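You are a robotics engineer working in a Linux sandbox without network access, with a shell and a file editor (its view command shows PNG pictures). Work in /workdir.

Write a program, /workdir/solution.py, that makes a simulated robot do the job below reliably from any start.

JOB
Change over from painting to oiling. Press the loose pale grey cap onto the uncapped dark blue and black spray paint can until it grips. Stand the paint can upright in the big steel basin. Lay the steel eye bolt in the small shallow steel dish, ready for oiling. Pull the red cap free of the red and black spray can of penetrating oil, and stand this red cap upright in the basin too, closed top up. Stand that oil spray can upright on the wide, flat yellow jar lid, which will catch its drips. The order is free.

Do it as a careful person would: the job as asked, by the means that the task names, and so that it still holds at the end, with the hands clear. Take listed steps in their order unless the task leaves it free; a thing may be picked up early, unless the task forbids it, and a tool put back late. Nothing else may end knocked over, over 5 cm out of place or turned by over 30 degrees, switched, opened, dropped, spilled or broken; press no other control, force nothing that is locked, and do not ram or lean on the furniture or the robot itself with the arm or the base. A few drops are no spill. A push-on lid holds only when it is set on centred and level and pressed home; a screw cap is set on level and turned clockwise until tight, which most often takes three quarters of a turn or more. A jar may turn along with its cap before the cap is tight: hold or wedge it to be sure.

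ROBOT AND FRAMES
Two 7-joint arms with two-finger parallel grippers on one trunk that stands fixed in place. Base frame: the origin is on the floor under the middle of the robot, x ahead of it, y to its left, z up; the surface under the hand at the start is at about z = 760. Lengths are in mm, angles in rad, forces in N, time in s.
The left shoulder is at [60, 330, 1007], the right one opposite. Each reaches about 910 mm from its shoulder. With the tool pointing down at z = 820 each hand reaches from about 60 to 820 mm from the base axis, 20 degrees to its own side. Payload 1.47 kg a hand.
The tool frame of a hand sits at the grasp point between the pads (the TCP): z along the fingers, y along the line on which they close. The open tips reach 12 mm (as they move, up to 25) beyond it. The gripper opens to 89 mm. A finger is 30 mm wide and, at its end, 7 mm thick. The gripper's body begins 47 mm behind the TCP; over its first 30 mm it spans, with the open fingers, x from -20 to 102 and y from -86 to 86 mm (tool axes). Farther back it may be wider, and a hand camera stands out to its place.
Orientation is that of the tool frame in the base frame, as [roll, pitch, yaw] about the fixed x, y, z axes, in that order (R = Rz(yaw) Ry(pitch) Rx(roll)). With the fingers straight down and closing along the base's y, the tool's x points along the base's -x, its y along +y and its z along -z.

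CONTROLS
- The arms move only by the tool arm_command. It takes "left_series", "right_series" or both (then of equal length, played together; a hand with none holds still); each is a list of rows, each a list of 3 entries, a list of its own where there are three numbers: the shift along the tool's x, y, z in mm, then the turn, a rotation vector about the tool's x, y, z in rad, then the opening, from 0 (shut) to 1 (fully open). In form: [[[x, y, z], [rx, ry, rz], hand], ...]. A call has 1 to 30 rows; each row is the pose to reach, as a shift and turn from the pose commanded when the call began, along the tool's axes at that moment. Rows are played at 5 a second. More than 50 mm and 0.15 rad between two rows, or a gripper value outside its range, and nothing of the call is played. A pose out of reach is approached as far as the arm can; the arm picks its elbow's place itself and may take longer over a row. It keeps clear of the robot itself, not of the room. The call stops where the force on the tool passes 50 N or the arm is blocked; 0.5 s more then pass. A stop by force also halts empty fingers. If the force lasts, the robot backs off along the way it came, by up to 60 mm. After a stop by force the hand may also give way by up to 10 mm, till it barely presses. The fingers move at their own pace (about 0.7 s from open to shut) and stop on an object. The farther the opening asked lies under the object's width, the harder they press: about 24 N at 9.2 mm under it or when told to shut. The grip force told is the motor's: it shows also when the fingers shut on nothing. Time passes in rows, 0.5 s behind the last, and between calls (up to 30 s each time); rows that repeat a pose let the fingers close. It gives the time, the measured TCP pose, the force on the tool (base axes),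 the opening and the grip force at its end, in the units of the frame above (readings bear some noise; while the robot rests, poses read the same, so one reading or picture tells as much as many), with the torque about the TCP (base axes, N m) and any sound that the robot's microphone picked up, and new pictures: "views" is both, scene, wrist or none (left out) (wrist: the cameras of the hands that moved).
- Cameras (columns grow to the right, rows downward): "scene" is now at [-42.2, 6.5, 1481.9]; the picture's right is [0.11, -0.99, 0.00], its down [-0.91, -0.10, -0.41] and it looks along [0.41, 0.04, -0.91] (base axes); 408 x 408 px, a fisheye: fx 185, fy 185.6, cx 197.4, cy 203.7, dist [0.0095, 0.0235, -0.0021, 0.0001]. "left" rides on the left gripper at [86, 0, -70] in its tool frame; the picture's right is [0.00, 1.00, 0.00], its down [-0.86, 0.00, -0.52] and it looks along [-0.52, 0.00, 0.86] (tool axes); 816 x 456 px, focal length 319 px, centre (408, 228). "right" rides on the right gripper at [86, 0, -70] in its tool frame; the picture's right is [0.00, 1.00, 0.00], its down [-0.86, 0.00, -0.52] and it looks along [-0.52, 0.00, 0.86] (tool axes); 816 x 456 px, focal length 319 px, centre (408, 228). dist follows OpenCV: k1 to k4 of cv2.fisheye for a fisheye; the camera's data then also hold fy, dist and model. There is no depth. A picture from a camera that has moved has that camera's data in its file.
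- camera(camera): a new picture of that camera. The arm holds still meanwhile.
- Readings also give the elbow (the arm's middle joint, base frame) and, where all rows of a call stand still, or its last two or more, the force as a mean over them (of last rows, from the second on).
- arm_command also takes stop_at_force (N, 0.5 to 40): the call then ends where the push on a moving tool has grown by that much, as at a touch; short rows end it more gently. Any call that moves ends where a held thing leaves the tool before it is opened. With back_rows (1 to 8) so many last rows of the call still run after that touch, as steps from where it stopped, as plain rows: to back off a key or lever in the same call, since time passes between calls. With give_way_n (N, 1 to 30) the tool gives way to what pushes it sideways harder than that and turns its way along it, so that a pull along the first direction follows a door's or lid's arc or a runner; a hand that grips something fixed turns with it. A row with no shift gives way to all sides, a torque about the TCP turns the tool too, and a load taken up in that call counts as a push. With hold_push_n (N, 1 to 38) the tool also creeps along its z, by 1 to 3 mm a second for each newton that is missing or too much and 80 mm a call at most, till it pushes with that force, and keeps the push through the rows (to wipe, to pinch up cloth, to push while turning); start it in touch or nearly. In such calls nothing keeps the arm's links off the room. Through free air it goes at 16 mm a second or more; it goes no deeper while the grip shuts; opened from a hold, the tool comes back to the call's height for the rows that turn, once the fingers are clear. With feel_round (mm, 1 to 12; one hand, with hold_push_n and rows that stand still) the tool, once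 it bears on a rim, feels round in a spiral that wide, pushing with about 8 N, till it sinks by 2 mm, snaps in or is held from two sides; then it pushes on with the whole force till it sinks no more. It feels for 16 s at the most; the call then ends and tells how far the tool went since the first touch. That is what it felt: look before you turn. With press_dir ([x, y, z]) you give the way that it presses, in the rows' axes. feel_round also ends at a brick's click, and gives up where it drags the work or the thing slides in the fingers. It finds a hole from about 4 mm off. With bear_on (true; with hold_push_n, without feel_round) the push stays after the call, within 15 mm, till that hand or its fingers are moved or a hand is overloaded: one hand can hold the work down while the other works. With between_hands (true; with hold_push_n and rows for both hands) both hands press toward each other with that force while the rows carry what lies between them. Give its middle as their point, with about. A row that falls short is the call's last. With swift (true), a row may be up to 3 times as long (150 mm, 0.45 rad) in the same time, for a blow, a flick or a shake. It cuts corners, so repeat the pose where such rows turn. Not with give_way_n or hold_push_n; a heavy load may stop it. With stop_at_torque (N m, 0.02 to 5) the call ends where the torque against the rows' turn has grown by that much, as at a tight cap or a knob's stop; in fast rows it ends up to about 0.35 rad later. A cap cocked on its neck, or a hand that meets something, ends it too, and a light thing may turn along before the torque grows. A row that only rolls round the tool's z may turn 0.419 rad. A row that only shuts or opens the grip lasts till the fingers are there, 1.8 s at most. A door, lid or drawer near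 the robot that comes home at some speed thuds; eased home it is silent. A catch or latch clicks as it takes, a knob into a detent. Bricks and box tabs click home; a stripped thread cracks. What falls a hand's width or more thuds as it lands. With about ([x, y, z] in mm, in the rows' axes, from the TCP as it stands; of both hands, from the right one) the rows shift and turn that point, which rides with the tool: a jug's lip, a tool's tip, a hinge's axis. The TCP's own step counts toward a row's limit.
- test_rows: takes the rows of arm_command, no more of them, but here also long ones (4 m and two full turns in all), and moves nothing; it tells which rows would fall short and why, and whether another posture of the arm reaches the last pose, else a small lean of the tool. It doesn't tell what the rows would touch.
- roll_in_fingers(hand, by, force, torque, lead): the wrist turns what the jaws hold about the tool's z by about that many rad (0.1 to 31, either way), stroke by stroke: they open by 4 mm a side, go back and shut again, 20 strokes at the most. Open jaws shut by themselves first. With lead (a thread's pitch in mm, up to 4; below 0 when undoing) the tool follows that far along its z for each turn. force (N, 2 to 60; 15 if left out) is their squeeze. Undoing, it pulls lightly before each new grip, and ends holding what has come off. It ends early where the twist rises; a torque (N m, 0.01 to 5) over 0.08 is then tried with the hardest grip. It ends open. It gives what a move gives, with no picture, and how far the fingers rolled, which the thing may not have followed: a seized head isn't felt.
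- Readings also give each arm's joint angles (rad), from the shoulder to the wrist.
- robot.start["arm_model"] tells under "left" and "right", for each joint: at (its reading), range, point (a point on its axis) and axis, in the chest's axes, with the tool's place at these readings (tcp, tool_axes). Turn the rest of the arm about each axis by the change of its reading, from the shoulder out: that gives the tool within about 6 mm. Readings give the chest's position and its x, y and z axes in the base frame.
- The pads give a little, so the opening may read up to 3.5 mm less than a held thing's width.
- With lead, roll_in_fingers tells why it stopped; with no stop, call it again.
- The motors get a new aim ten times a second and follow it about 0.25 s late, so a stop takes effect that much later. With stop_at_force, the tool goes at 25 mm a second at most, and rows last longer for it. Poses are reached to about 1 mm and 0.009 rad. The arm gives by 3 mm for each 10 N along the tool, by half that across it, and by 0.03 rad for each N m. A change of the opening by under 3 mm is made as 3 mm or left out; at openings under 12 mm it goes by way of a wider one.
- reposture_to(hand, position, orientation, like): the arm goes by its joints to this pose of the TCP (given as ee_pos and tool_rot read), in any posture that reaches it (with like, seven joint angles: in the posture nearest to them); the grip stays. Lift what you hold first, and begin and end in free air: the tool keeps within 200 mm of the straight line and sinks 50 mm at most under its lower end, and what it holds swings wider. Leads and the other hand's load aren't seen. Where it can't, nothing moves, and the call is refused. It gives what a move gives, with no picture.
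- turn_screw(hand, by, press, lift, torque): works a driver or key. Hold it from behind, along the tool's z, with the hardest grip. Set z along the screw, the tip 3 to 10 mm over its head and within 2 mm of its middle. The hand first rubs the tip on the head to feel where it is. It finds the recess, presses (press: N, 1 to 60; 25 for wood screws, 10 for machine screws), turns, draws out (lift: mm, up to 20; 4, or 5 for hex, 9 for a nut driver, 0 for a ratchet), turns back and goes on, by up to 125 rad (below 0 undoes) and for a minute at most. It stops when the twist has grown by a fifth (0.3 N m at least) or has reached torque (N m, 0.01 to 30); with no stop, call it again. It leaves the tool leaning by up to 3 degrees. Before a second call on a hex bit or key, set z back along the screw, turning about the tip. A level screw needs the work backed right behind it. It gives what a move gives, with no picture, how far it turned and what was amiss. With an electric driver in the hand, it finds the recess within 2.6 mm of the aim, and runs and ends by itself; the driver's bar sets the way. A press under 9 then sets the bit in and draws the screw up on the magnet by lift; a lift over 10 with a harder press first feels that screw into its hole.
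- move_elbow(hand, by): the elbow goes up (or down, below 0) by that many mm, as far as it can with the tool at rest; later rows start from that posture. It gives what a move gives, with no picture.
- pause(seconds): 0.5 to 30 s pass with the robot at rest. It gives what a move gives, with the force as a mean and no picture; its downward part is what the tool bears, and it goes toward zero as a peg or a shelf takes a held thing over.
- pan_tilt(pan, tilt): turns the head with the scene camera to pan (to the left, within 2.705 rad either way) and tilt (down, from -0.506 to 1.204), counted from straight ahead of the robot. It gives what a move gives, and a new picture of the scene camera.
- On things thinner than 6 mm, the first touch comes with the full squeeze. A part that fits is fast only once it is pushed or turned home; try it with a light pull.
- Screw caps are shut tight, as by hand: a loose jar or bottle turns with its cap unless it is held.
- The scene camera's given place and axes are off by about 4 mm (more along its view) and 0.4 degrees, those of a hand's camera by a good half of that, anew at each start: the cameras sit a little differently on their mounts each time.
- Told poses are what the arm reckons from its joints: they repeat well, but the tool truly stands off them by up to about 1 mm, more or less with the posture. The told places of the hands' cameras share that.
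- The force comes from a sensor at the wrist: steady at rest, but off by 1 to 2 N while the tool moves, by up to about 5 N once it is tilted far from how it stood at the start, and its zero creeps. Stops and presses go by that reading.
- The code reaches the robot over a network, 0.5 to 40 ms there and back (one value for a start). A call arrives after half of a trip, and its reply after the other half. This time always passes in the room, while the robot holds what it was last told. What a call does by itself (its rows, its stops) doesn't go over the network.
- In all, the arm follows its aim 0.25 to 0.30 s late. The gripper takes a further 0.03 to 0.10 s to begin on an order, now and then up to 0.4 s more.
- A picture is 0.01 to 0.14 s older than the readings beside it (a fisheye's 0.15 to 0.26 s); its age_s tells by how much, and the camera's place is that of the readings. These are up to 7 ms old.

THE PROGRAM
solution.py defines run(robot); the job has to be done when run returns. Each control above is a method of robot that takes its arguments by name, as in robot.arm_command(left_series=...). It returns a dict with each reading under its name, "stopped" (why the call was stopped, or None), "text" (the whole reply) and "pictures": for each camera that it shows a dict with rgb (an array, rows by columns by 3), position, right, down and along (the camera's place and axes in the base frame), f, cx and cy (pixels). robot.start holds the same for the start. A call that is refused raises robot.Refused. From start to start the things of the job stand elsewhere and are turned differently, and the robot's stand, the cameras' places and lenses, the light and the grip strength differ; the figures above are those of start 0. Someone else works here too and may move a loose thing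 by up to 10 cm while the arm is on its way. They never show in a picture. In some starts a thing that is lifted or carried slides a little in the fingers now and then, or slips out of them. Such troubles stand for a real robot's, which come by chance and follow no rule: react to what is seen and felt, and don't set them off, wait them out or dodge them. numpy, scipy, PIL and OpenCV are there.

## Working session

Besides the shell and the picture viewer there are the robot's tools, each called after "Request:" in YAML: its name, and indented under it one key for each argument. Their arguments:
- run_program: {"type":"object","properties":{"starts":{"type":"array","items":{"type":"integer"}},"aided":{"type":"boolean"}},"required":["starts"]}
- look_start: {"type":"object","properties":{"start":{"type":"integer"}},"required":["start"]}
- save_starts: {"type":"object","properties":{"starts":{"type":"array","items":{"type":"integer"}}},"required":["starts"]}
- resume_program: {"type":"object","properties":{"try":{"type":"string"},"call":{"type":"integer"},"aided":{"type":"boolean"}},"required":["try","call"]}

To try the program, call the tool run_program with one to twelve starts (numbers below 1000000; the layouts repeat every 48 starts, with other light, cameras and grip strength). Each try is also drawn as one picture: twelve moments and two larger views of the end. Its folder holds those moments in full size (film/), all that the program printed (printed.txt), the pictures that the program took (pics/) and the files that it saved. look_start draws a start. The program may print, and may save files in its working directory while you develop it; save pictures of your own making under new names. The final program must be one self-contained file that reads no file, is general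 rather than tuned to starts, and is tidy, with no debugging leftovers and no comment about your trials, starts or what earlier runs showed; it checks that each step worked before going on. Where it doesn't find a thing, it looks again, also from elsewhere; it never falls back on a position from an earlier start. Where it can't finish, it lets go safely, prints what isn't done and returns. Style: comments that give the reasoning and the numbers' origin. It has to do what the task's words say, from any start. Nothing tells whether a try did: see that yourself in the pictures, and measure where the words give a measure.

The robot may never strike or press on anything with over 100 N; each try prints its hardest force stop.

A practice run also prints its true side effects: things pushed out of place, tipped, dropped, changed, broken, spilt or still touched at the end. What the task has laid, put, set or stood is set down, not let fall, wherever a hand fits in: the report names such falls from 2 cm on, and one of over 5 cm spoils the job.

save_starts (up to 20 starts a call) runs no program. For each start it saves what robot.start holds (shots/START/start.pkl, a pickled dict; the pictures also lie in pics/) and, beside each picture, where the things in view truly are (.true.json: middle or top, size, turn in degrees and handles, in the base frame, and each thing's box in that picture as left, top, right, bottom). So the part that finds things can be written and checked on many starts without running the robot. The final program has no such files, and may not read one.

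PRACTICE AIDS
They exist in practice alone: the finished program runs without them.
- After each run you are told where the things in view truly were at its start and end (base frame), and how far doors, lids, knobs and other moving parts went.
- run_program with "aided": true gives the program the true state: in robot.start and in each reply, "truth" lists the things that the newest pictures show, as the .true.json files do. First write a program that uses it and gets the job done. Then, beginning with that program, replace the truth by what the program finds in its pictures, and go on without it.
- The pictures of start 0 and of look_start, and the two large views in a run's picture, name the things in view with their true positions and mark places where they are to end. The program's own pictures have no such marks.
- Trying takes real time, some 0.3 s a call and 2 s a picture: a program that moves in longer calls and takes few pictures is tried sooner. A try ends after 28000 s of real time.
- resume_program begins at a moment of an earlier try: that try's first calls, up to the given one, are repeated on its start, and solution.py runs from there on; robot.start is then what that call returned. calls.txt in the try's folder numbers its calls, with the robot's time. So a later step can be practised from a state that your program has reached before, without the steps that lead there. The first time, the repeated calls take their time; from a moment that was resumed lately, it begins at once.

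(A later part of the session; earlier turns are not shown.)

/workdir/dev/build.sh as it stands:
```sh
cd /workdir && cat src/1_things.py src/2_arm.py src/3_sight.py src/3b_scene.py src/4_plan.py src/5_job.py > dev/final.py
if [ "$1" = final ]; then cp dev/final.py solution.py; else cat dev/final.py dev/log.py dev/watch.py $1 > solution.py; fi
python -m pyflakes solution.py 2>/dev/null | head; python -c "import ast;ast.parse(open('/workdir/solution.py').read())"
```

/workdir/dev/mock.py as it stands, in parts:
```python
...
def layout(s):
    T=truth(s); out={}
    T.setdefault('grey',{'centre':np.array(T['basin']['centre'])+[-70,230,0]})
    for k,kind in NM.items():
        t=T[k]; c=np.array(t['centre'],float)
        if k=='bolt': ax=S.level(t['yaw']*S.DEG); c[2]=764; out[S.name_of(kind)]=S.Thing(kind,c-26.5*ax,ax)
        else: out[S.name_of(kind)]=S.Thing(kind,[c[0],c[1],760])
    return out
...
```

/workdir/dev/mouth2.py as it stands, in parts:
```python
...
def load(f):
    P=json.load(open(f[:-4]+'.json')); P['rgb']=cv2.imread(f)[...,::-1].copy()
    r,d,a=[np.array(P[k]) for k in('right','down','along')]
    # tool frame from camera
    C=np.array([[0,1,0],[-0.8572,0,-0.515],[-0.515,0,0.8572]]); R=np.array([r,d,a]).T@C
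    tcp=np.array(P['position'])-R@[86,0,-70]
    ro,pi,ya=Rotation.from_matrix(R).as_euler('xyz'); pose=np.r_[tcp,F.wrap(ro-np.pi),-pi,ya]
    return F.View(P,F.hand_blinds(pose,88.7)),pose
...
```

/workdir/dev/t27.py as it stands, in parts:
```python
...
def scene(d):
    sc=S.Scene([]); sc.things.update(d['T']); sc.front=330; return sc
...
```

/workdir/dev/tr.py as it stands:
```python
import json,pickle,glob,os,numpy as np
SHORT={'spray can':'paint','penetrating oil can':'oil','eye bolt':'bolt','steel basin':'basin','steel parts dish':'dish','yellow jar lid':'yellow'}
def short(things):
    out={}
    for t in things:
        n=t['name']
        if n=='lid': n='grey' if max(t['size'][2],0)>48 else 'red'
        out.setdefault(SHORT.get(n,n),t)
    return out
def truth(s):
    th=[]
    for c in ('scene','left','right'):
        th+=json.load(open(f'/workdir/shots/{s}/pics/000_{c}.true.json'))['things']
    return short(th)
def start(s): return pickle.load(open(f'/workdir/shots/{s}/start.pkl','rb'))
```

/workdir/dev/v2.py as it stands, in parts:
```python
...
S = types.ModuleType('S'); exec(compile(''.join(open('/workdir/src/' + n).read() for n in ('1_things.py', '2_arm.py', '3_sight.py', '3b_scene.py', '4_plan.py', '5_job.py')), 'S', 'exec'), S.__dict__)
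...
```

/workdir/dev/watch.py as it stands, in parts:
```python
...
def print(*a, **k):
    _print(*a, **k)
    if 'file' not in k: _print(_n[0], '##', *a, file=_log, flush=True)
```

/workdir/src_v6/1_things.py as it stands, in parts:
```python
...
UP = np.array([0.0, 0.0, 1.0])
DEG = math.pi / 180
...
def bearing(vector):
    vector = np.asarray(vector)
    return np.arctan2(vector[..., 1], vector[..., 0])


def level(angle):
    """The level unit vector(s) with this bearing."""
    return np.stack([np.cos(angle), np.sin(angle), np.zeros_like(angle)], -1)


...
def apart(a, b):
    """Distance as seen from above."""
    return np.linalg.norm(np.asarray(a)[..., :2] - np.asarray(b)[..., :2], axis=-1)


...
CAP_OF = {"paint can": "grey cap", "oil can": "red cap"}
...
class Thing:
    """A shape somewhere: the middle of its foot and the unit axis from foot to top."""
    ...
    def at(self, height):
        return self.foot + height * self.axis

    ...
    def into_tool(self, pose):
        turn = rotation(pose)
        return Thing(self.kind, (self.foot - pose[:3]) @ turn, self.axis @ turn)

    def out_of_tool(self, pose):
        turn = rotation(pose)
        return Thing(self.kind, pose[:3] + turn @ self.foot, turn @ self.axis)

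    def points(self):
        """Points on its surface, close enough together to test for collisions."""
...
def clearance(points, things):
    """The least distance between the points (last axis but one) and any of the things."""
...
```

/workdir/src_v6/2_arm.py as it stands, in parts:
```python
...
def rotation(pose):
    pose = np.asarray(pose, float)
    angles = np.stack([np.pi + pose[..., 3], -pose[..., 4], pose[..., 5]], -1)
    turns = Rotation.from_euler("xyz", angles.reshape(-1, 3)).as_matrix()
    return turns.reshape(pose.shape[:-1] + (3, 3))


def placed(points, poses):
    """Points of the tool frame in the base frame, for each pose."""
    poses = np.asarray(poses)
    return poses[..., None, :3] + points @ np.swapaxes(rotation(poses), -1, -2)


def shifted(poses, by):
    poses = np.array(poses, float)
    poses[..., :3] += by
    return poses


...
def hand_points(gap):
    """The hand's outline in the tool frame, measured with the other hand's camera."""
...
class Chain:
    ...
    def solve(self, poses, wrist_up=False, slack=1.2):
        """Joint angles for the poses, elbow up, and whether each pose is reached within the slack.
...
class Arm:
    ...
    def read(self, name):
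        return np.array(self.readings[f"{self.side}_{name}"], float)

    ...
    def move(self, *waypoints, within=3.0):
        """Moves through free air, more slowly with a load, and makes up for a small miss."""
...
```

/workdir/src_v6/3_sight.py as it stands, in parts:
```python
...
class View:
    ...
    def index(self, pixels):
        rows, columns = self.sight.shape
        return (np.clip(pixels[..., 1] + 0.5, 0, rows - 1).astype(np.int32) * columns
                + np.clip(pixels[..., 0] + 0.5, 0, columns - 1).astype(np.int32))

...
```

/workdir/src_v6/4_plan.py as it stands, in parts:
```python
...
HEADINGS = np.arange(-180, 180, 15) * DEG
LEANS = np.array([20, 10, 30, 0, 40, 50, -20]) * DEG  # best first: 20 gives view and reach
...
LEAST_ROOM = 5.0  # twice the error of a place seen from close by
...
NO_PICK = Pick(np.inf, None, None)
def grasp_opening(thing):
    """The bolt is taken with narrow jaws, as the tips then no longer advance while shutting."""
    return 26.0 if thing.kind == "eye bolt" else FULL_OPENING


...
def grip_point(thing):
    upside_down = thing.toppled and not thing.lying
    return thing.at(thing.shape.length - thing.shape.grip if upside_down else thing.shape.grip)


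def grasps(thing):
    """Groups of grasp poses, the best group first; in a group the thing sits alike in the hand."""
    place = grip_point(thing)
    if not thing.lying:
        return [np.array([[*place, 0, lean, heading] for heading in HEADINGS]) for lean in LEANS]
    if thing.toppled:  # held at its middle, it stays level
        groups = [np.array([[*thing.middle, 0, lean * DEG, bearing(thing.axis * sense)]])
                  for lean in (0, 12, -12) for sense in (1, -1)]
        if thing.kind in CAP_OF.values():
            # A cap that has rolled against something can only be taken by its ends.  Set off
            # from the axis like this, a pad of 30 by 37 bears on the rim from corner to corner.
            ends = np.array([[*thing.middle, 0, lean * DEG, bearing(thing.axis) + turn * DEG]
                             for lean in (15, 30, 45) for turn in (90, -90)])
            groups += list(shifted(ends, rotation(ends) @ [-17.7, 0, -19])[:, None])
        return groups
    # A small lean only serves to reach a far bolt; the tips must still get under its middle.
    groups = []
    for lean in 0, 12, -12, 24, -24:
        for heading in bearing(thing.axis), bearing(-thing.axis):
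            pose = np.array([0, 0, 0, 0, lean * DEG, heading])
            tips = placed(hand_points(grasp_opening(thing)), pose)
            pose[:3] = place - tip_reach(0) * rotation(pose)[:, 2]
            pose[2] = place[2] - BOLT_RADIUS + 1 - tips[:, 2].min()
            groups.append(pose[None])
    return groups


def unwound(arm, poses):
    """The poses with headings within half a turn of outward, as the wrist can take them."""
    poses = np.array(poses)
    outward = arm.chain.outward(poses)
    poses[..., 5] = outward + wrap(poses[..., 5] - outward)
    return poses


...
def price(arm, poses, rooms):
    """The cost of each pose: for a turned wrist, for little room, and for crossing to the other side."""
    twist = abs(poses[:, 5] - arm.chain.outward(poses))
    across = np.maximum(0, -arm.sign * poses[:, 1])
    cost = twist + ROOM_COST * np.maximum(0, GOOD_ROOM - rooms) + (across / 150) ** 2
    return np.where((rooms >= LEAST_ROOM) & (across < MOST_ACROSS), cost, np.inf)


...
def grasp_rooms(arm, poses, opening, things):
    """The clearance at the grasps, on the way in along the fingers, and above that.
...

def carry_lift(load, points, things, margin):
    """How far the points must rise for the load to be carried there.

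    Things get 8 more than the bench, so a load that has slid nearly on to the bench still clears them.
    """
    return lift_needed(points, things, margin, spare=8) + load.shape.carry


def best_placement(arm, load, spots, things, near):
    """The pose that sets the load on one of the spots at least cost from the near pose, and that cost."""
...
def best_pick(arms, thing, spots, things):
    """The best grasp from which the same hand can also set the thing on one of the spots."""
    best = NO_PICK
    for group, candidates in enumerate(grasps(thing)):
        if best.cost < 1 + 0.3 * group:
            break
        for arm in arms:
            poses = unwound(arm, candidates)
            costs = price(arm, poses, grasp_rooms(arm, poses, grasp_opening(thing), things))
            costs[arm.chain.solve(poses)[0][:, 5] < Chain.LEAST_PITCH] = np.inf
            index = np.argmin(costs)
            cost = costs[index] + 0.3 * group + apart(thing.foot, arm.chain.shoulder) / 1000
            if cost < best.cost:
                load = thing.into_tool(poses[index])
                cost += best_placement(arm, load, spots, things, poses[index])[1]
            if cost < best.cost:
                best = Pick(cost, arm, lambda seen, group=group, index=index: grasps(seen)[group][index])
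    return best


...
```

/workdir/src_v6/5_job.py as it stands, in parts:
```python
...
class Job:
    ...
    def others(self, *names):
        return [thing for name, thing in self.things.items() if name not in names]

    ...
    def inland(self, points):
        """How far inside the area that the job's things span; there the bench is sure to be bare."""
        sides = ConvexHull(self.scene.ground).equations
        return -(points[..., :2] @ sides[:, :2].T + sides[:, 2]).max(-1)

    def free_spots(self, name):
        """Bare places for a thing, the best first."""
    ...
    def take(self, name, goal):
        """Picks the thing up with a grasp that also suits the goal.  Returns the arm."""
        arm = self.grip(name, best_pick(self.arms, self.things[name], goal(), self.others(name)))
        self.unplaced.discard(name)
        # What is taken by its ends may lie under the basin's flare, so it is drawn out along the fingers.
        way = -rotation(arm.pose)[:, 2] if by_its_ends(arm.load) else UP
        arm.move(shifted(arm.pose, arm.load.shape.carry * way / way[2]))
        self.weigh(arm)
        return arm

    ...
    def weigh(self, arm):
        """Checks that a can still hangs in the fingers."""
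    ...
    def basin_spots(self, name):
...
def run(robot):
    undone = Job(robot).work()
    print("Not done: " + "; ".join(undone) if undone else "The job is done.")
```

```bash
cd /workdir; for r in 017_start32 019_start22 024_start36 028_start36 038_start102 046_start1034 054_start7 063_start1083; do echo $r; grep -A60 '## *the .* cap slipped' runs/$r/log.txt | grep -m1 'FIND .* cap' | cut -c1-170; done; cat dev/mockcap.py; sed -n 1,200p dev/mock.py; cat dev/truth_scene.py | head -50
```

```text
017_start32
019_start22
69   FIND red cap 750 2 ('red cap', array([638. , -80.5, 760. ]), array([0., 0., 1.])) 0.54
024_start36
122   FIND grey cap 300 2 ('grey cap', array([498.9,   9.2, 793. ]), array([ 0.9, -0.5,  0. ])) 0.56 cpu0.9
028_start36
34   FIND grey cap 300 2 ('grey cap', array([297.6,  79.3, 793. ]), array([ 0.5, -0.9,  0. ])) 0.41 cpu0.9
038_start102
131   FIND grey cap 300 2 ('grey cap', array([569.8, -44.5, 760. ]), array([0., 0., 1.])) 0.76 cpu1.1
046_start1034
194   FIND grey cap 300.0 2 ('grey cap', array([480.3, 181.6, 760. ]), array([0., 0., 1.])) 0.76 cpu0.9
054_start7
292   FIND grey cap 300.0 2 ('grey cap', array([ 528.9, -246.7,  793. ]), array([0.3, 1. , 0. ])) 0.49 cpu0.9
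063_start1083
116   FIND grey cap 300.0 2 ('grey cap', array([576.2,  29.6, 760. ]), array([0., 0., 1.])) 0.74 cpu0.9
"""Grey cap lying against another thing."""
from mock import *
from collections import Counter
def case(a):
    s,k=a
    def prep(j,rng):
        lid=j.things['yellow lid']; b=j.things['basin']
        j.things['oil can']=S.Thing('oil can',lid.at(16)); j.things['red cap']=S.Thing('red cap',b.at(5)-[0,39,0])
        for _ in range(5000):
            o=j.things[['dish','basin','yellow lid','paint can'][k%4]]; d=[104,123,85,67][k%4]
            a=S.bearing(j.things['paint can'].foot-o.foot)+rng.uniform(-1,1) if k%4<3 else rng.uniform(0,6.3)
            ax=S.level(a+rng.choice([-1,1])*np.pi/2+rng.uniform(-.3,.3))
            t=S.Thing('grey cap',o.foot*[1,1,0]+793*S.UP+S.level(a)*d-25.5*ax,ax)
            if min(S.apart(t.middle,x.foot)-x.shape.radius for x in j.others('grey cap',S.name_of(o.kind),'red cap','oil can') )>45 and j.inland(t.middle)>0: break
        j.things['grey cap']=t
    try: u,t,n,j=run(s,k,0,prep=prep)
    except Exception as e:
        import traceback; return a,['CRASH '+traceback.format_exc()[-400:]],'',[]
    return a,u,t,n
if __name__=='__main__':
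    from multiprocessing import Pool
    C=Counter()
    with Pool(2) as P:
        for a,u,t,n in P.imap(case,[(s,k) for k in range(int(sys.argv[1]),int(sys.argv[2])) for s in range(0,48,4)]):
            n=[x for x in n if 'begin' not in x]
            C[a[1]%4,t.count('no hand')>0,bool(u)]+=1
            if u or n: print(a,u[:1],n)
    for k in sorted(C): print('beside,nohand,undone',k,C[k])
"""Kinematic stand-in: plans the whole job on true places, with random shoves."""
import sys, io, contextlib
from v2 import *
from tr import start, truth
NM={'paint':'paint can','oil':'capped oil can','grey':'grey cap','basin':'basin','dish':'dish','yellow':'yellow lid','bolt':'eye bolt'}
def layout(s):
    T=truth(s); out={}
    T.setdefault('grey',{'centre':np.array(T['basin']['centre'])+[-70,230,0]})
    for k,kind in NM.items():
        t=T[k]; c=np.array(t['centre'],float)
        if k=='bolt': ax=S.level(t['yaw']*S.DEG); c[2]=764; out[S.name_of(kind)]=S.Thing(kind,c-26.5*ax,ax)
        else: out[S.name_of(kind)]=S.Thing(kind,[c[0],c[1],760])
    return out
def run(s, seed=None, shoves=1, verbose=False, prep=None):
    rng=np.random.default_rng([s,seed or 0]); notes=[]
    class R:
        start=globals()['start'](s)
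        class Refused(Exception): pass
    j=S.Job(R); j.things.update(layout(s))
    j.scene.ground=[p[:2] for t in j.things.values() for p in t.points()]
    if prep: prep(j,rng)
    def upd(a):
        r=a.readings; r[a.side+'_ee_pos']=a.pose[:3].copy(); r[a.side+'_tool_rot']=[np.pi+a.pose[3],-a.pose[4],a.pose[5]]
        w=0
        if a.load: w=S.held_width(a.load)-1
        else:
            for t in j.things.values():
                if not t.shape.floor and min(np.linalg.norm(t.at(h)-a.pose[:3]) for h in np.linspace(0,t.shape.length,20))<32: w=S.held_width(t.into_tool(a.pose))-1
        r[a.side+'_elbow']=[0,0,1300]; r[a.side+'_finger_gap']=max(a.opening,w); r[a.side+'_contact_force']=[0,0,-3.0 if a.load and 'can' in a.load.kind else 0]
    for a in j.arms:
        a.wu=False
        def play(poses,a=a,**o):
            fn=[sys._getframe(k).f_code.co_name for k in (1,2,3)]
            ok=a.chain.solve(poses,a.wu,slack=20)[1]
            if not ok.all(): notes.append(f'unreach:{a.side[0]}:{"<".join(fn)}')
            a.pose=poses[-1].copy(); a.parked=False; upd(a)
            if fn[0] in('move','carry'):
                pts=S.placed(a.points(),poses); near=[t for t in j.things.values() if (t.shape.floor or S.apart(t.middle,poses).min()>45) and not (t.kind=='yellow lid' and a.load)]
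                c=S.clearance(pts,near).min()
                if c<2: notes.append(f'touch:{a.side[0]}:{"<".join(fn)}:{min(near,key=lambda t:S.clearance(pts,[t]).min()).kind}')
            a.heard.add('snap'); return None
        def reposture(pose,wrist_up=False,a=a): a.pose=pose.copy(); a.wu=wrist_up; a.parked=False; upd(a)
        a.play=play; a.reposture=reposture; a.call=lambda *x,**k:{}
    looks=[0]; when=sorted(rng.integers(3,38,shoves)) if seed is not None else []
    def look(arm):
        looks[0]+=1; j.scene.seen=set(j.things); j.scene.lost.clear()
        while when and looks[0]>=when[0]:
            when.pop(0)
            if j.left.opening<89 and j.left.wu: continue
            names=[n for n,t in j.things.items() if t.foot[2]<765 and not any(o is not t and o.foot[2]>764.5 and S.apart(o.middle,t.foot)<t.shape.radius for o in j.things.values())
                   and not (t.foot[2]>764.5) and min(S.apart(t.middle,a.pose) for a in j.arms)>60]
            if not names: continue
            n=names[rng.integers(len(names))]; t=j.things[n]
            for _ in range(50):
                m=S.Thing(t.kind,t.foot+rng.uniform(40,100)*S.level(rng.uniform(0,6.3)),t.axis)
                if all(S.apart(m.middle,o.middle)>max(m.shape.radius,42*(n=='eye bolt'))+max(o.shape.radius,42*(o.kind=='eye bolt'))+8 for o in j.others(n)) and j.inland(m.middle)>(20-m.shape.radius*0.5 if m.shape.floor else -40):
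                    j.things[n]=m; print('  SHOVE',n,t.foot,m.foot); break
    j.scene.look=look; j.scene.search=lambda *v:None
    def lower(arm,end,slide=0): arm.move(np.r_[end[:2],arm.pose[2],end[3:]]); arm.pose=end.copy(); upd(arm); return True
    j.lower=lower
    out=io.StringIO()
    with contextlib.redirect_stdout(out): undone=j.work()
    txt=out.getvalue()
    if verbose: print(txt)
    return undone, txt, sorted(set(notes)), j
def one(a):
    try: u,t,n,j=run(*a)
    except Exception as e:
        import traceback; return a,['CRASH '+repr(e)[:80]+' '+'<'.join(f.name for f in traceback.extract_tb(e.__traceback__)[::-1][:4])],'',[]
    return a,u,t,n
if __name__=='__main__':
    from multiprocessing import Pool
    from collections import Counter
    seeds=[None] if sys.argv[1]=='0' else range(int(sys.argv[2]),int(sys.argv[3]))
    C=Counter(); N=Counter(); bad=0; rounds=Counter(); ex={}
    with Pool(2) as P:
        for a,u,t,n in P.imap(one,[(s,k,int(sys.argv[1])) for k in seeds for s in range(48)]):
            for l in set(t.splitlines()):
                if l.startswith('  ') and 'SHOVE' not in l and 'has moved' not in l: C[l]+=1; ex[l]=a
            for x in n: N[x]+=1; ex[x]=a
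            rounds[t.count('Next')]+=1
            if u:
                bad+=1
                if bad<12: print(a,u)
    print('bad',bad,sorted(rounds.items()))
    for k,v in (C+N).most_common(): print(v,k,ex[k])
import pickle, time
np.set_printoptions(precision=1, suppress=True, linewidth=160)
NAMES = {'spray can': 'paint can', 'penetrating oil can': 'oil can', 'eye bolt': 'eye bolt', 'steel basin': 'basin', 'steel parts dish': 'dish', 'yellow jar lid': 'yellow lid'}
def true_things(truth):
    out = {}
    for t in truth or []:
        n = NAMES.get(t['name'])
        if t['name'] == 'lid': n = 'grey cap' if abs(min(t['size']) - 51) < 2.5 else 'red cap'
        if n: out[n] = t
    return out

class Scene:
    def __init__(self, robot, arms):
        self.robot, self.arms = robot, arms
        self.things = {}; self.seen = set(); self.ground = []; self.n = 0; self.raw = {}; self.held = set()
        self.take_in(robot.start)
        self.ground = [p[:2] for t in self.things.values() for p in t.points()] + [[500,-50]]
    def take_in(self, reply):
        T = true_things(reply.get('truth')); self.raw.update(T); self.seen = set()
        held = {a.load.kind.replace('capped ', '') for a in self.arms if a.load}
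        for a in self.arms:
            if a.load and a.load.kind.startswith('capped'): held.add(CAP_OF[a.load.kind[7:]])
        for n, t in T.items():
            c = np.array(t['centre'], float)
            if n in held:
                for a in self.arms:
                    if a.load and a.load.kind.replace('capped ', '') == n:
                        ref = a.load.at(26.5) if n == 'eye bolt' else a.load.at(SHAPES[n].length / 2)
                        d = (c - a.measured()[:3]) @ rotation(a.measured()) - ref
                        if abs(d).max() > 2.5 or (t.get('tilt', 0) > 1): print('      in hand', n, 'off by', d, 'tilt', t.get('tilt'))
                        if abs(d).max() > 1.5: a.load.foot += d
                continue
            if n == 'eye bolt':
                ax = level(t['yaw'] * DEG); th = Thing(n, c - 26.5 * ax, ax)
            else:
                if t.get('tilt', 0) > 10: print('TILTED', n, t); raise SystemExit
                th = Thing(n, c - UP * SHAPES[n].length / 2)
            if n in self.things and apart(self.things[n].foot, th.foot) > 15: print('      MOVED', n, self.things[n].foot, th.foot, 't', self.arms[0].readings['time_s'], [a.pose[:3] for a in self.arms])
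            self.things[n] = th; self.seen.add(n)
        for can, cap in CAP_OF.items():
            if can in self.things and cap in self.things and self.things[cap].foot[2] > 860 and apart(self.things[can].foot, self.things[cap].foot) < 15:
                self.things[can] = Thing('capped ' + can, self.things[can].foot); del self.things[cap]
            elif can in self.things and cap not in self.things and cap not in held and cap in self.raw and self.raw[cap]['centre'][2] > 880 and can not in held:
                self.things[can] = Thing('capped ' + can, self.things[can].foot)
    def look(self, arm):
        reply = arm.call('camera', camera=arm.side); self.take_in(reply); self.n += 1
        P = dict(reply['pictures'][arm.side]); rgb = P.pop('rgb')
        cv2.imwrite(f'v{self.n:03d}.png', rgb[..., ::-1])
        pickle.dump({'cam': P, 'side': arm.side, 'truth': true_things(reply.get('truth')), 'raw': dict(self.raw),
                     'poses': {a.side: a.measured() for a in self.arms}, 'gaps': {a.side: a.gap for a in self.arms},
```

```bash
cd /workdir; ls runs/063_start1079/film | head -20; ls shots | wc -l; ls shots/23 shots/23/pics
```

```text
00_0s.png
01_32s.png
02_73s.png
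03_100s.png
04_126s.png
05_189s.png
06_237s.png
07_340s.png
08_425s.png
09_528s.png
10_735s.png
11_809s.png
48
shots/23:
pics
start.pkl

shots/23/pics:
000_left.json
000_left.png
000_left.true.json
000_right.json
000_right.png
000_right.true.json
000_scene.json
000_scene.png
000_scene.true.json
```

View /workdir/runs/063_start1079/film/04_126s.png

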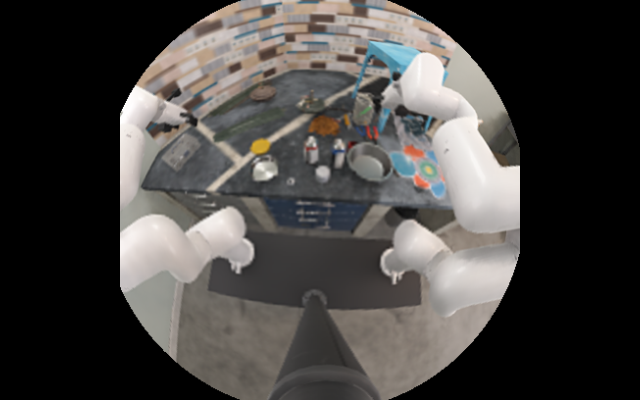

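```bash
cd /workdir/dev; cat v2.py | head -20; python - <<'E'
from mock import *
np.set_printoptions(precision=0,suppress=True,linewidth=200)
P=[];G=[];M=[]
for s in range(48):
    L=layout(s); P.append(L['paint can'].foot[:2]); G.append(L['grey cap'].foot[:2]); M.append(min(t.points()[:,0].min() for t in L.values()))
P=np.array(P);G=np.array(G)
print(np.percentile(P,[0,10,50,90,100],axis=0).T); print(np.percentile(G,[0,10,50,90,100],axis=0).T); print(np.percentile(M,[0,10,50,90,100]))
E
```

```text
import sys, glob, pickle, time, types, numpy as np, cv2
np.set_printoptions(precision=2, suppress=True, linewidth=170)
S = types.ModuleType('S'); exec(compile(''.join(open('/workdir/src/' + n).read() for n in ('1_things.py', '2_arm.py', '3_sight.py', '3b_scene.py', '4_plan.py', '5_job.py')), 'S', 'exec'), S.__dict__)
def frame(f):
    d = pickle.load(open(f, 'rb')); P = dict(d['cam']); P['rgb'] = cv2.imread(f[:-4] + '.png')[..., ::-1].copy()
    side = d['side']; d['pic'] = P; d['pose'] = d['poses'][side]; d['gap'] = d['gaps'][side]
    d['T'] = {n: S.Thing(*t) for n, t in d['things'].items()}
    l = d['loads'][side]; d['load'] = l and S.Thing(*l).out_of_tool(d['pose'])
    v = S.View(P, S.hand_blinds(d['pose'], d['gap'])); v.place = v.place + d['mount'] @ v.axes; v.hide([]); d['view'] = v
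    return d
def true_thing(d, kind):
    n = S.name_of(kind); t = d['truth'][n]; c = np.array(t['centre'], float)
    if n == 'eye bolt': ax = S.level(t['yaw'] * S.DEG); return S.Thing(n, c - 26.5 * ax, ax)
    return S.Thing(kind, c - S.UP * S.SHAPES[n].length / 2)
def draw(view, im, th, col=(0, 255, 0), n=60):
    parts = [('eye', th.foot, S.UP), ('shank', th.foot, th.axis)] if th.kind == 'eye bolt' else [(th.kind, th.foot, th.axis)]
    for k, foot, ax in parts:
        L = S.LOOKS[k]; a, b = S.square_to(ax)
        for r, h, sl in L.rings:
            t = np.linspace(0, 6.283, n)[:, None]; p, z = view.project(foot + h * ax + r * (np.cos(t) * a + np.sin(t) * b) - view.place)
[[ 428.  533.  674.  738.  827.]
 [-170. -111.   -1.  100.  180.]]
[[ 300.  450.  500.  550.  550.]
 [-150. -100.  -50.    0.    0.]]
[207. 371. 407. 460. 478.]
```

```bash
cd /workdir/dev; cat > t44.py <<'E'
from mock import *
import glob
d=pickle.load(open(sorted(glob.glob('/workdir/runs/063_start1079/v*.pkl'))[-1],'rb'))
class R:
    start=start(23)
    class Refused(Exception): pass
j=S.Job(R); j.things.update({n:S.Thing(*t) for n,t in d['things'].items()})
j.scene.ground=[p[:2] for t in layout(23).values() for p in t.points()]
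for n,t in j.things.items(): print(n,t.foot,t.axis)
t=j.things['red cap']; O=j.others('red cap')
for g,c in enumerate(S.grasps(t)):
    for a in j.arms:
        p=S.unwound(a,c); r=S.grasp_rooms(a,p,89,O); pitch=a.chain.solve(p)[0][:,5]
        i=np.argmax(r); print(g,a.side,'room',r[i].round(1),(p[i,3:]/S.DEG).round(),'pitch',pitch[i].round(2), 'place',S.best_placement(a,t.into_tool(p[i]),j.basin_spots('red cap'),O,p[i])[1], 'free',S.best_placement(a,t.into_tool(p[i]),j.free_spots('red cap')[:8],O,p[i])[1])
E
python t44.py
```

```text
basin [ 520.  -228.5  760. ] [0. 0. 1.]
dish [461.5 283.5 760. ] [0. 0. 1.]
yellow lid [629.  350.5 760. ] [0. 0. 1.]
red cap [ 633.5 -160.2  760. ] [0. 0. 1.]
oil can [627.5 352.  776. ] [0. 0. 1.]
eye bolt [436.9  290.83 778.  ] [ 0.97 -0.26  0.  ]
paint can [699.5 240.  760. ] [0. 0. 1.]
0 left room 0.0 [  0.  20. -90.] pitch 0.92 place 6.022436862116645 free 2.138699271896923
0 right room 0.0 [   0.   20. -120.] pitch 1.3 place 4.226271724467045 free 3.1608658535528233
1 left room -1.0 [   0.   10. -180.] pitch 1.9 place 7.035870643319598 free 3.0811770679738606
1 right room 4.7 [   0.   10. -150.] pitch 1.12 place 4.424411814930016 free 3.4750251189118027
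2 left room 0.0 [   0.   30. -105.] pitch 1.02 place 6.2118383925626 free 2.2957789045764128
2 right room 0.0 [  0.  30. -90.] pitch 1.21 place 3.944434356874532 free 2.846706588193844
3 left room -1.0 [   0.    0. -180.] pitch 1.43 place 6.9075398840946445 free 3.0811770679738606
3 right room 1.0 [   0.    0. -150.] pitch 0.83 place 4.469722606586745 free 3.4750251189118027
4 left room 0.0 [   0.   40. -105.] pitch 0.95 place 6.101290354377368 free 2.2957789045764128
4 right room 0.0 [  0.  40. -90.] pitch 1.37 place 3.8338863186892995 free 2.891844825617849
5 left room 0.0 [   0.   50. -105.] pitch 0.93 place inf free 2.2957789045764128
5 right room 0.0 [  0.  50. -75.] pitch 1.25 place inf free 2.7347651929383594
6 left room 0.0 [   0.  -20. -180.] pitch 0.82 place inf free 3.0811770679738606
6 right room 0.0 [  0. -20. 180.] pitch 0.27 place inf free 3.245857730033984
```

```bash
cd /workdir; python - <<'E'
p='src/4_plan.py'; s=open(p).read()
old=s[s.index('def grasps(thing):'):s.index('    # A small lean only serves')]
new='''def grasps(thing):
    """Groups of grasp poses, the best group first; in a group the thing sits alike in the hand.

    A cap can get under the basin's flare.  There it is held 12 higher or farther
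    out, which gets the hand past the rim and leaves the pads 20 or more of the cap.
    """
    place, is_cap = grip_point(thing), thing.kind in CAP_OF.values()
    if not thing.lying:
        groups = [np.array([[*place, 0, lean, heading] for heading in HEADINGS]) for lean in LEANS]
        return groups + [shifted(group, 12 * UP) for group in groups if is_cap]
    if thing.toppled:  # held at its middle, it stays level
        groups = [np.array([[*thing.middle, 0, lean * DEG, bearing(thing.axis * sense)]])
                  for lean in (0, 12, -12) for sense in (1, -1)]
        if not is_cap:
            return groups
        # One that has rolled against something can only be taken by its ends.  Set off from
        # the axis like this, a pad of 30 by 37 bears on the rim from corner to corner.
        ends = np.array([[*thing.middle, 0, lean * DEG, bearing(thing.axis) + turn * DEG]
                         for lean in (15, 30, 45) for turn in (90, -90)])
        return [*groups, *shifted(ends, rotation(ends) @ [-17.7, 0, -19])[:, None],
                *(shifted(group, out * thing.axis + 8 * UP) for group in groups for out in (12, -12))]
'''
s=s.replace(old,new)
s=s.replace('''def carry_lift(load''','''def way_out(thing, things):
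    """The level shift that brings a thing out from under the rim of a vessel that it has rolled against."""
    shift = np.zeros(3)
    for vessel in things:
        if vessel.shape.walls and apart(thing.middle, vessel.foot) > vessel.shape.walls[0][0]:
            overlap = vessel.shape.radius + LEAST_ROOM - apart(thing.points(), vessel.foot).min()
            shift += max(0, overlap) * level(bearing(thing.middle - vessel.foot))
    return shift


def carry_lift(load''')
s=s.replace('''    best = NO_PICK
    for group, candidates in enumerate(grasps(thing)):
''','''    best, opening, out = NO_PICK, grasp_opening(thing), way_out(thing, things)
    for group, candidates in enumerate(grasps(thing)):
''')
s=s.replace('''            costs = price(arm, poses, grasp_rooms(arm, poses, grasp_opening(thing), things))
''','''            costs = price(arm, poses, np.minimum(grasp_rooms(arm, poses, opening, things),
                                                 clearance(placed(hand_points(opening), shifted(poses, out)), things)))
''')
open(p,'w').write(s)
p='src/5_job.py'; s=open(p).read()
old=s[s.index('        # What is taken by its ends may lie'):s.index('        self.weigh(arm)\n        return arm')]
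new='''        clear = shifted(arm.pose, way_out(arm.load.out_of_tool(arm.pose), self.others()))
        arm.move(shifted(clear, 3 * UP), shifted(clear, arm.load.shape.carry * UP))
'''
s=s.replace(old,new)
open(p,'w').write(s)
E
cat > dev/mockflare.py <<'E'
"""A cap against the basin, in any state."""
from mock import *
from collections import Counter
def case(a):
    s,k=a
    def prep(j,rng):
        lid=j.things['yellow lid']; b=j.things['basin']
        j.things['oil can']=S.Thing('oil can',lid.at(16))
        name='red cap'; L=46
        for _ in range(5000):
            a=rng.uniform(-1.2,2.8); ax=S.level(a+rng.choice([0,np.pi])+rng.uniform(-.7,.7))
            t=[S.Thing(name,b.foot+133*S.level(a)), S.Thing(name,b.foot+133*S.level(a)+L*S.UP,-S.UP), S.Thing(name,b.foot+33*S.UP+132*S.level(a)-L/2*ax,ax)][k%3]
            if min(S.apart(t.middle,x.foot)-x.shape.radius for x in j.others('basin') )>45 and j.inland(t.middle)>-40: break
        j.things[name]=t; print('  CAP',round(a/S.DEG))
    try: u,t,n,j=run(s,k,0,prep=prep)
    except Exception as e:
        import traceback; return a,['CRASH '+traceback.format_exc()[-400:]],'',[]
    return a,u,t,n
if __name__=='__main__':
    from multiprocessing import Pool
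    C=Counter()
    with Pool(2) as P:
        for a,u,t,n in P.imap(case,[(s,k) for k in range(int(sys.argv[1]),int(sys.argv[2])) for s in range(0,48,4)]):
            n=[x for x in n if 'begin' not in x]
            C[a[1]%3,t.count('no hand')>0,bool(u)]+=1
            if u or [x for x in n if 'take' not in x]: print(a,u[:1],n,flush=True)
    for k in sorted(C): print('state,nohand,undone',k,C[k])
E
cd dev; nproc; python t44.py | tail -14; time timeout 560 python mockflare.py 0 3
```

```text
2
7 left room 0.0 [  0.  20. -90.] pitch 0.94 place 5.615959883535362 free 2.138699271896923
7 right room 0.0 [   0.   20. -120.] pitch 1.32 place 3.819794745885763 free 3.1608658535528233
8 left room -1.0 [   0.   10. -180.] pitch 1.96 place 6.596256204023433 free 3.0811770679738606
8 right room 7.0 [   0.   10. -150.] pitch 1.14 place 4.193134579224777 free 3.4750251189118027
9 left room 0.0 [   0.   30. -105.] pitch 1.04 place 5.78015739202032 free 2.2957789045764128
9 right room 0.0 [  0.  30. -90.] pitch 1.23 place 3.5127533563322517 free 2.846706588193844
10 left room -1.0 [   0.    0. -180.] pitch 1.45 place 6.618379801285531 free 3.0811770679738606
10 right room 8.8 [   0.    0. -150.] pitch 0.85 place 4.180562523777635 free 3.4750251189118027
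11 left room 0.0 [   0.   40. -105.] pitch 0.97 place 5.821976746112206 free 2.2957789045764128
11 right room 0.0 [  0.  40. -90.] pitch 1.39 place 3.5545727104241367 free 2.846706588193844
12 left room 0.0 [   0.   50. -105.] pitch 0.94 place 6.45179397908411 free 2.2957789045764128
12 right room 0.0 [  0.  50. -75.] pitch 1.26 place 4.02731031071655 free 2.7347651929383594
13 left room 0.0 [   0.  -20. -180.] pitch 0.84 place 7.2674537130561125 free 3.0811770679738606
13 right room 0.0 [  0. -20. 180.] pitch 0.3 place 4.1074635701629765 free 3.245857730033984
(20, 0) ['stand the red cap in the basin'] []
(24, 0) ['stand the red cap in the basin'] []
(28, 0) ['stand the red cap in the basin'] []
(40, 0) ['stand the red cap in the basin'] []
(0, 1) [] ['touch:l:move<take<transfer:basin', 'unreach:l:move<approach<grip']
(20, 1) ['stand the red cap up again'] []
(28, 1) ['stand the red cap up again'] []
(32, 1) ['stand the red cap up again'] []
(36, 1) [] ['touch:l:move<take<transfer:basin', 'unreach:l:move<approach<grip']
real	9m20.010s
user	0m0.388s
sys	0m0.076s
```

```bash
cd /workdir/dev; cat > t45.py <<'E'
from mock import *
from multiprocessing import Pool
def one(s):
    class R:
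        start=start(s)
        class Refused(Exception): pass
    j=S.Job(R); j.things.update(layout(s)); j.scene.ground=[p[:2] for t in j.things.values() for p in t.points()]
    j.things['oil can']=S.Thing('oil can',j.things['yellow lid'].at(16)); b=j.things['basin']
    j.things.pop('paint can'); j.things.pop('grey cap'); rows=[]
    for k in (0,2):
      line=''
      for a in np.arange(-90,181,22.5)*S.DEG:
        ax=S.level(a)
        t=S.Thing('red cap',b.foot+133*S.level(a)) if k==0 else S.Thing('red cap',b.foot+33*S.UP+132*S.level(a)-23*ax,ax)
        j.things['red cap']=t
        p=S.best_pick(j.arms,t,j.free_spots('red cap')[:4],j.others('red cap'))
        line+=p.arm.side[0] if p.arm else '.'
      rows.append(line)
    return s,b.foot[:2].round(),rows
with Pool(2) as P:
    for r in P.imap(one,range(0,48,4)): print(*r,flush=True)
E
time python t45.py
```

```text
0 [ 520. -280.] ['r.r.r.r.l.r.r', 'rrrrrrrrrlrrr']
4 [ 570. -280.] ['r.r.r.r.l.r.r', 'rrrrrrrrrlrrr']
8 [ 570. -280.] ['r.r.r.r.l.r.r', 'rrrrrrrrrlrrr']
12 [ 520. -280.] ['r.r.r.r.l.r.r', 'rrrrrrrrrlrrr']
16 [ 570. -280.] ['r.r.r.r.l.r.r', 'rrrrrrrrrlrrr']
20 [ 620. -230.] ['r.r.r.r.l.l.r', 'rrrrrrrrrllrr']
24 [ 620. -280.] ['r.r.r.r.l.r.r', 'rrrrrrrrrrrrr']
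28 [ 570. -330.] ['r.r.r.r.r.r.r', 'rrrrrrrrrrrrr']
32 [ 370. -380.] ['r.r.r.r.r.r..', 'rrrrrrrrrrr..']
36 [ 570. -280.] ['r.r.r.r.l.r.r', 'rrrrrrrrrlrrr']
40 [ 370. -280.] ['r.r.r.r.l.r..', 'rrrrrrrrrlrl.']
44 [ 570. -230.] ['r.r.r.r.l.l.r', 'rrrrrrrrrllrr']
real	2m50.176s
user	5m31.292s
sys	0m2.551s
```

```bash
cd /workdir; python - <<'E'
p='src/4_plan.py'; s=open(p).read()
s=s.replace('''    A cap can get under the basin's flare.  There it is held 12 higher or farther
    out, which gets the hand past the rim and leaves the pads 20 or more of the cap.
''','''    A cap can get under the basin's flare.  The last groups hold it higher and off its
    middle, which gets the hand past the rim; each pad still has 7 or more round its contact.
''')
s=s.replace('''        return groups + [shifted(group, 12 * UP) for group in groups if is_cap]
''','''        return groups + [shifted(group, out * level(HEADINGS) + 12 * UP)
                         for group in groups[:4] for out in (8, -8) if is_cap]
''')
open(p,'w').write(s)
E
cd dev; sed -i 's/range(0,48,4)):/range(0,48,8)):/' t45.py; time python t45.py
```

```text
0 [ 520. -280.] ['rrrrrrrrllrrr', 'rrrrrrrrrlrrr']
8 [ 570. -280.] ['rrrrrrrrllrrr', 'rrrrrrrrrlrrr']
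16 [ 570. -280.] ['rrrrrrrrllrrr', 'rrrrrrrrrlrrr']
24 [ 620. -280.] ['rrrrrrrrllrrr', 'rrrrrrrrrrrrr']
32 [ 370. -380.] ['rrrrrrrrrrr..', 'rrrrrrrrrrr..']
40 [ 370. -280.] ['rrrrrrrrllrr.', 'rrrrrrrrrlrl.']
real	1m29.630s
user	2m54.587s
sys	0m1.755s
```

```bash
cd /workdir; cat dev/scenD.py; sed -n 60,68p runs/063_start1079/calls.txt | cut -c1-120; cat dev/probe.py
```

```text
def run(robot):
    if 'arm_model' not in robot.start:
        S = _pickle.load(open('/workdir/shots/7/start.pkl', 'rb'))
        for k in S:
            if k not in robot.start and k != 'pictures': robot.start[k] = S[k]
    j = Job(robot)
    j.scene.fallen['grey cap'] = j.right.pose[:3].copy(); j.unplaced.add('grey cap')
    for a in j.arms: a.set_opening(FULL_OPENING)
    print(j.work())
60 97.9 s arm_command
61 100.1 s reposture_to
62 105.5 s arm_command
63 106.7 s arm_command
64 109.2 s pause
65 111.1 s arm_command
66 113.9 s reposture_to
67 116.0 s arm_command
68 116.0 s camera
import numpy as np
def run(robot):
    S=robot.start
    for s in('left','right'):
        print(s,S[s+'_ee_pos'],np.degrees(S[s+'_tool_rot']).round(),'F',S[s+'_contact_force'],'gap',S[s+'_finger_gap'])
    print('stopped',S.get('stopped'))
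    T={}
    for c in('scene','left','right'):
        for t in robot.camera(camera=c).get('truth') or []:
            if any(k in t['name'] for k in('can','lid','basin','bolt','dish')) and 'case' not in t['name']: T[t['name'],round(min(t['size'])/3)]=t
    for (n,_),t in T.items(): print(n,{k:v for k,v in t.items() if k not in('name','box','handles')})
```

```bash
cd /workdir; sed "s#shots/7/#shots/23/#; s/grey cap/red cap/g" dev/scenD.py > dev/scenF.py; sh dev/build.sh dev/scenF.py
```

```text
(no output)
```

Request:
resume_program:
  try: "063_start1079"
  call: 64

```text
start 1079: the program ran to its end; ended at 651 s after 344 calls; force stops 0; side effects: none; picture: runs/064_start1079/film.png
truly, at the start (base frame, mm): spray can middle [528.0, -65.0, 849.0], turned 180.0 degrees; steel basin middle [520.0, -230.0, 797.0], turned -90.0 degrees; eye bolt middle [411.0, 122.0, 764.0], turned -93.0 degrees; steel parts dish middle [462.0, 284.0, 781.0], turned -110.0 degrees; penetrating oil can middle [774.0, 155.0, 841.0], turned 76.0 degrees; lid middle [774.0, 155.0, 913.0], turned 76.0 degrees; yellow jar lid middle [630.0, 350.0, 768.0], turned -90.0 degrees; lid middle [450.0, 0.0, 786.0], turned -90.0 degrees
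truly, at the end (base frame, mm): spray can middle [552.0, -210.0, 853.0], turned 165.0 degrees; steel basin middle [520.0, -230.0, 797.0], turned -90.0 degrees; eye bolt middle [463.0, 283.0, 778.0], turned -15.0 degrees; steel parts dish middle [462.0, 284.0, 781.0], turned -110.0 degrees; penetrating oil can middle [629.0, 350.0, 857.0], turned 95.0 degrees; lid middle [485.0, -248.0, 787.0], turned -42.0 degrees; yellow jar lid middle [630.0, 350.0, 768.0], turned -90.0 degrees; lid middle [552.0, -210.0, 937.0], turned -25.0 degrees
truly, parts that move: green motor shaft turns from 0 (shut) to 360 (open) degrees: -0 at the start, -0 to -0 on the way, -0 at the end; top middle drawer unit drawer slides from 0 (shut) to 455 (open) mm: 0 at the start, 0 to 0 on the way, 0 at the end; blue pliers handle turns from 0 (shut) to 32 (open) degrees: 0 at the start, 0 to 0 on the way, 0 at the end; second middle drawer unit drawer slides from 0 (shut) to 455 (open) mm: 0 at the start, 0 to 0 on the way, 0 at the end; red pliers handle turns from 0 (shut) to 32 (open) degrees: -0 at the start, -0 to -0 on the way, -0 at the end; third middle drawer unit drawer slides from 0 (shut) to 455 (open) mm: 0 at the start, 0 to 0 on the way, 0 at the end
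Next: stand the red cap in the basin
  the red cap has moved
Next: stand the red cap up again
  no hand can do that with the red cap
Next: stand the oil can on the yellow lid
Next: set the grey cap on the paint can
  the grey cap slipped from the fingers
Next: stand the grey cap up again
Next: stand the grey cap up again
Next: stand the grey cap up again
Next: stand the grey cap up again
Next: set the grey cap on the paint can
Next: lay the eye bolt in the dish
  the eye bolt slipped from the fingers
Next: lay the eye bolt in the dish
Next: stand the red cap up again
Next: stand the red cap up again
Next: stand the red cap up again
Next: stand the red cap in the basin
Next: stand the paint can in the basin
[]
```

```bash
cd /workdir; grep -E '##|FIND .* cap|set_opening<grip|set_opening<release|take<transfer' runs/064_start1079/log.txt | sed -E 's/ +/ /g; s/\[ /[/g; s/arm_co //' | cut -c1-170
```

```text
14 FIND red cap 300.0 4 ('red cap', array([632.4, -163.3, 760. ]), array([0., 0., 1.])) 0.52 cpu1.7
14 FIND grey cap 750 4 ('grey cap', array([448. , -0.5, 760. ]), array([0., 0., 1.])) 0.66 cpu0.6
14 ## Next: stand the red cap in the basin
18 ## the red cap has moved
18 ## Next: stand the red cap up again
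18 ## no hand can do that with the red cap
18 ## Next: stand the oil can on the yellow lid
29 t165.5 l 1 set_opening<grip<take<transfer [549.5 59.9 883.5] [-0. 20. -30.] F [0.1 -0.7 0. ] gap 65.5 22.6 - E1277 
30 t166.6 l 2 move<take<transfer<put_in_middle [549.6 60.5 898.1] [-0. 20. -30.] F [0.5 0. -2.9] gap 65.5 22.6 oil can E1281 
39 t186.0 l 1 set_opening<release<let_go<set_down [628.6 350.1 899.6] [-0. 20. -0.] F [0.3 0.2 -0.4] gap 80.3 0.1 - E1280 
41 ## Next: set the grey cap on the paint can
54 t202.9 r 1 set_opening<grip<take<cap_paint_can [448.2 0.6 791.4] [0. 20. 15.] F [-0.6 0.1 0.5] gap 65.1 22.9 - E1239 
56 ## the grey cap slipped from the fingers
66 FIND grey cap 300.0 2 ('grey cap', array([501.3, 182. , 811. ]), array([0., 0., -1.])) 0.57 cpu0.8
66 ## Next: stand the grey cap up again
78 t246.3 l 1 set_opening<grip<take<transfer [503.5 182. 791.2] [0. 20. -60.] F [0.8 -0.1 0.1] gap 65.9 22.9 - E1282 
79 t248.4 l 4 move<take<transfer<make_room_for_tipping [504.4 178.5 833.2] [0. 20. -60.] F [1. 0.1 -0.1] gap 65.9 23.0 grey cap E1293 
86 t257.2 l 1 set_opening<release<let_go<set_down [519.7 90.4 791.2] [-0. 20. -30.] F [0.5 0.2 -0.5] gap 79.5 0.0 - E1268 
88 ## Next: stand the grey cap up again
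98 t270.7 l 1 set_opening<grip<set_upright<<lambda> [520.2 90.2 791.1] [-0. 55. 30.] F [0.6 0.4 -1.1] gap 65.5 22.9 - E1169 
104 t282.0 l 1 set_opening<release<let_go<set_upright [575.7 122.3 793.6] [0. -35. 30.] F [0.1 -0.4 0.4] gap 79.5 0.0 - E1138 
106 ## Next: stand the grey cap up again
116 t300.9 l 1 set_opening<grip<take<transfer [571.2 116.1 791.9] [0. 0. 30.] F [0.5 -0.4 -0.6] gap 64.4 22.0 - E1211 
117 t302.3 l 4 move<take<transfer<make_room_for_tipping [571.4 116.6 834.1] [0. 0. 30.] F [0.1 0.4 -0.6] gap 64.4 23.1 grey cap E1229 
125 t313.3 l 1 set_opening<release<let_go<set_down [549.7 149.9 802.3] [0. 0. -136.] F [0.4 0.1 -0.2] gap 79.5 0.1 - E1252 
134 ## Next: stand the grey cap up again
146 t345.6 l 1 set_opening<grip<set_upright<<lambda> [552.7 153.1 793.6] [-0. -25. 45.] F [0.6 -0.1 0.4] gap 64.8 23.2 - E1205 
152 t357.1 l 1 set_opening<release<let_go<set_upright [507.5 108. 792.1] [0. 65. 44.] F [0.2 1. -0.8] gap 79.5 0.0 - E1219 
154 ## Next: set the grey cap on the paint can
164 t371.7 l 1 set_opening<grip<take<cap_paint_can [506. 109.1 790.2] [-0. 20. -30.] F [0.5 0.3 -0.1] gap 65.9 22.6 - E1273 
175 t391.8 l 1 set_opening<release<cap_paint_can<attempt [525.3 -63.6 936.7] [-0. 20. -30.] F [0.4 0.6 -0.5] gap 88.8 0.0 - E1273 
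177 ## Next: lay the eye bolt in the dish
188 t406.0 l 1 set_opening<grip<take<transfer [409.3 113.7 786.1] [0. 0. -94.] F [0.1 0.2 -0.3] gap 7.8 22.5 - E1287 
189 t407.0 l 2 move<take<transfer<put_in_middle [408.7 114. 801.2] [0. 0. -94.] F [-0.1 0. -0.4] gap 7.8 22.3 eye bolt E1292 
190 ## the eye bolt slipped from the fingers
198 ## Next: lay the eye bolt in the dish
211 t441.1 l 1 set_opening<grip<take<transfer [412. 125.4 785.9] [0. -0. -89.] F [0.1 0.2 0.1] gap 7.8 22.8 - E1288 
212 t442.0 l 2 move<take<transfer<put_in_middle [411.5 126.2 800.9] [-0. -0. -89.] F [-0.2 0.3 -0.8] gap 7.8 23.2 eye bolt E1293 
219 t451.4 l 1 set_opening<release<let_go<set_down [471. 280. 803.9] [0. -0. -15.] F [-0.5 0.5 -0.5] gap 21.5 0.1 - E1292 
221 ## Next: stand the red cap up again
234 t479.3 r 1 set_opening<grip<take<transfer [640.2 -154. 802.6] [0. 10. 30.] F [-1.4 -0.1 3.2] gap 60.3 20.5 - E1220 
235 t480.9 r 5 move<take<transfer<make_room_for_tipping [655.4 -144.3 842.8] [0. 10. 30.] F [-0.8 0.2 0.1] gap 59.9 19.6 red cap E1225 
245 t496.4 r 1 set_opening<release<let_go<set_down [465.2 96.5 801.6] [-0. 10. 45.] F [-0.6 0.4 0.6] gap 80.3 0.1 - E1227 
247 ## Next: stand the red cap up again
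259 t516.0 l 1 set_opening<grip<set_upright<<lambda> [459.8 90.4 789.8] [0. 45. 30.] F [-0.6 0.2 1.8] gap 59.6 19.4 - E1142 
265 t527.2 l 1 set_opening<release<let_go<set_upright [512.1 121.3 794.3] [0. -45. 30.] F [0.1 0.2 0.6] gap 79.5 0.1 - E1155 
267 ## Next: stand the red cap up again
277 t541.2 l 1 set_opening<grip<set_upright<<lambda> [499.1 112.8 793.3] [-0. 55. 30.] F [-0.3 1. -0.4] gap 59.2 19.9 - E1250 
283 t552.5 l 1 set_opening<release<let_go<set_upright [554.4 145.2 791.6] [-0. -35. 30.] F [-0.5 -0.4 0.6] gap 80.3 0.0 - E1161 
285 ## Next: stand the red cap in the basin
298 t579.9 r 1 set_opening<grip<take<transfer [552. 144.8 788.8] [-0. 10. 45.] F [-0.9 0.2 0.9] gap 59.9 20.6 - E1142 
299 t581.8 r 4 move<take<transfer<stand_in_basin [552.1 145.3 830.9] [0. 10. 45.] F [-0.7 0.2 0.7] gap 60.3 21.9 red cap E1157 
310 t602.8 r 1 set_opening<release<let_go<set_down [483.7 -248.8 793.1] [-0. 10. 30.] F [-0.7 0. 0.7] gap 79.9 0.0 - E1286 
312 ## Next: stand the paint can in the basin
322 t615.0 r 1 set_opening<grip<take<transfer [525.7 -63.2 939.8] [-0. 20. 30.] F [-0.6 -1. 2. ] gap 65.5 23.3 - E1286 
323 t616.1 r 2 move<take<transfer<stand_in_basin [525. -63.3 958.6] [0. 20. 30.] F [-0.7 0.3 -3.5] gap 65.5 23.3 capped paint can E1288 
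332 t636.1 r 1 set_opening<release<let_go<set_down [551.7 -209.2 943.6] [0. 20. 15.] F [-0.9 0. 0.5] gap 79.5 0.2 - E1295 
344 ## []
```

```bash
cd /workdir/dev; time python mock.py 0; cd ..; sh dev/build.sh final; python dev/unused.py; awk 'length>120' solution.py; wc -l solution.py; grep -n -i -E 'start [0-9]|trial|debug|earlier run|TODO' solution.py
```

```text
bad 0 [(5, 32), (6, 16)]
7 unreach:r:move<park<begin (31, None, 0)
1871 solution.py
1848:            todo = [part for part in self.parts() if part.ready and not part.done and tries[part.words] < TRIES]
1849:            if not surveyed and (not todo or self.scene.missing() and tries["search"] < TRIES):
1853:            if not todo:
1856:            part = min(todo, key=lambda part: put_off[part.words] + 2.5 * part.waits)
real	2m33.371s
user	4m58.456s
sys	0m3.225s
```

```bash
cd /workdir; cp solution.py dev/final_v7.py; cp -r src src_v7
```

```text
(no output)
```

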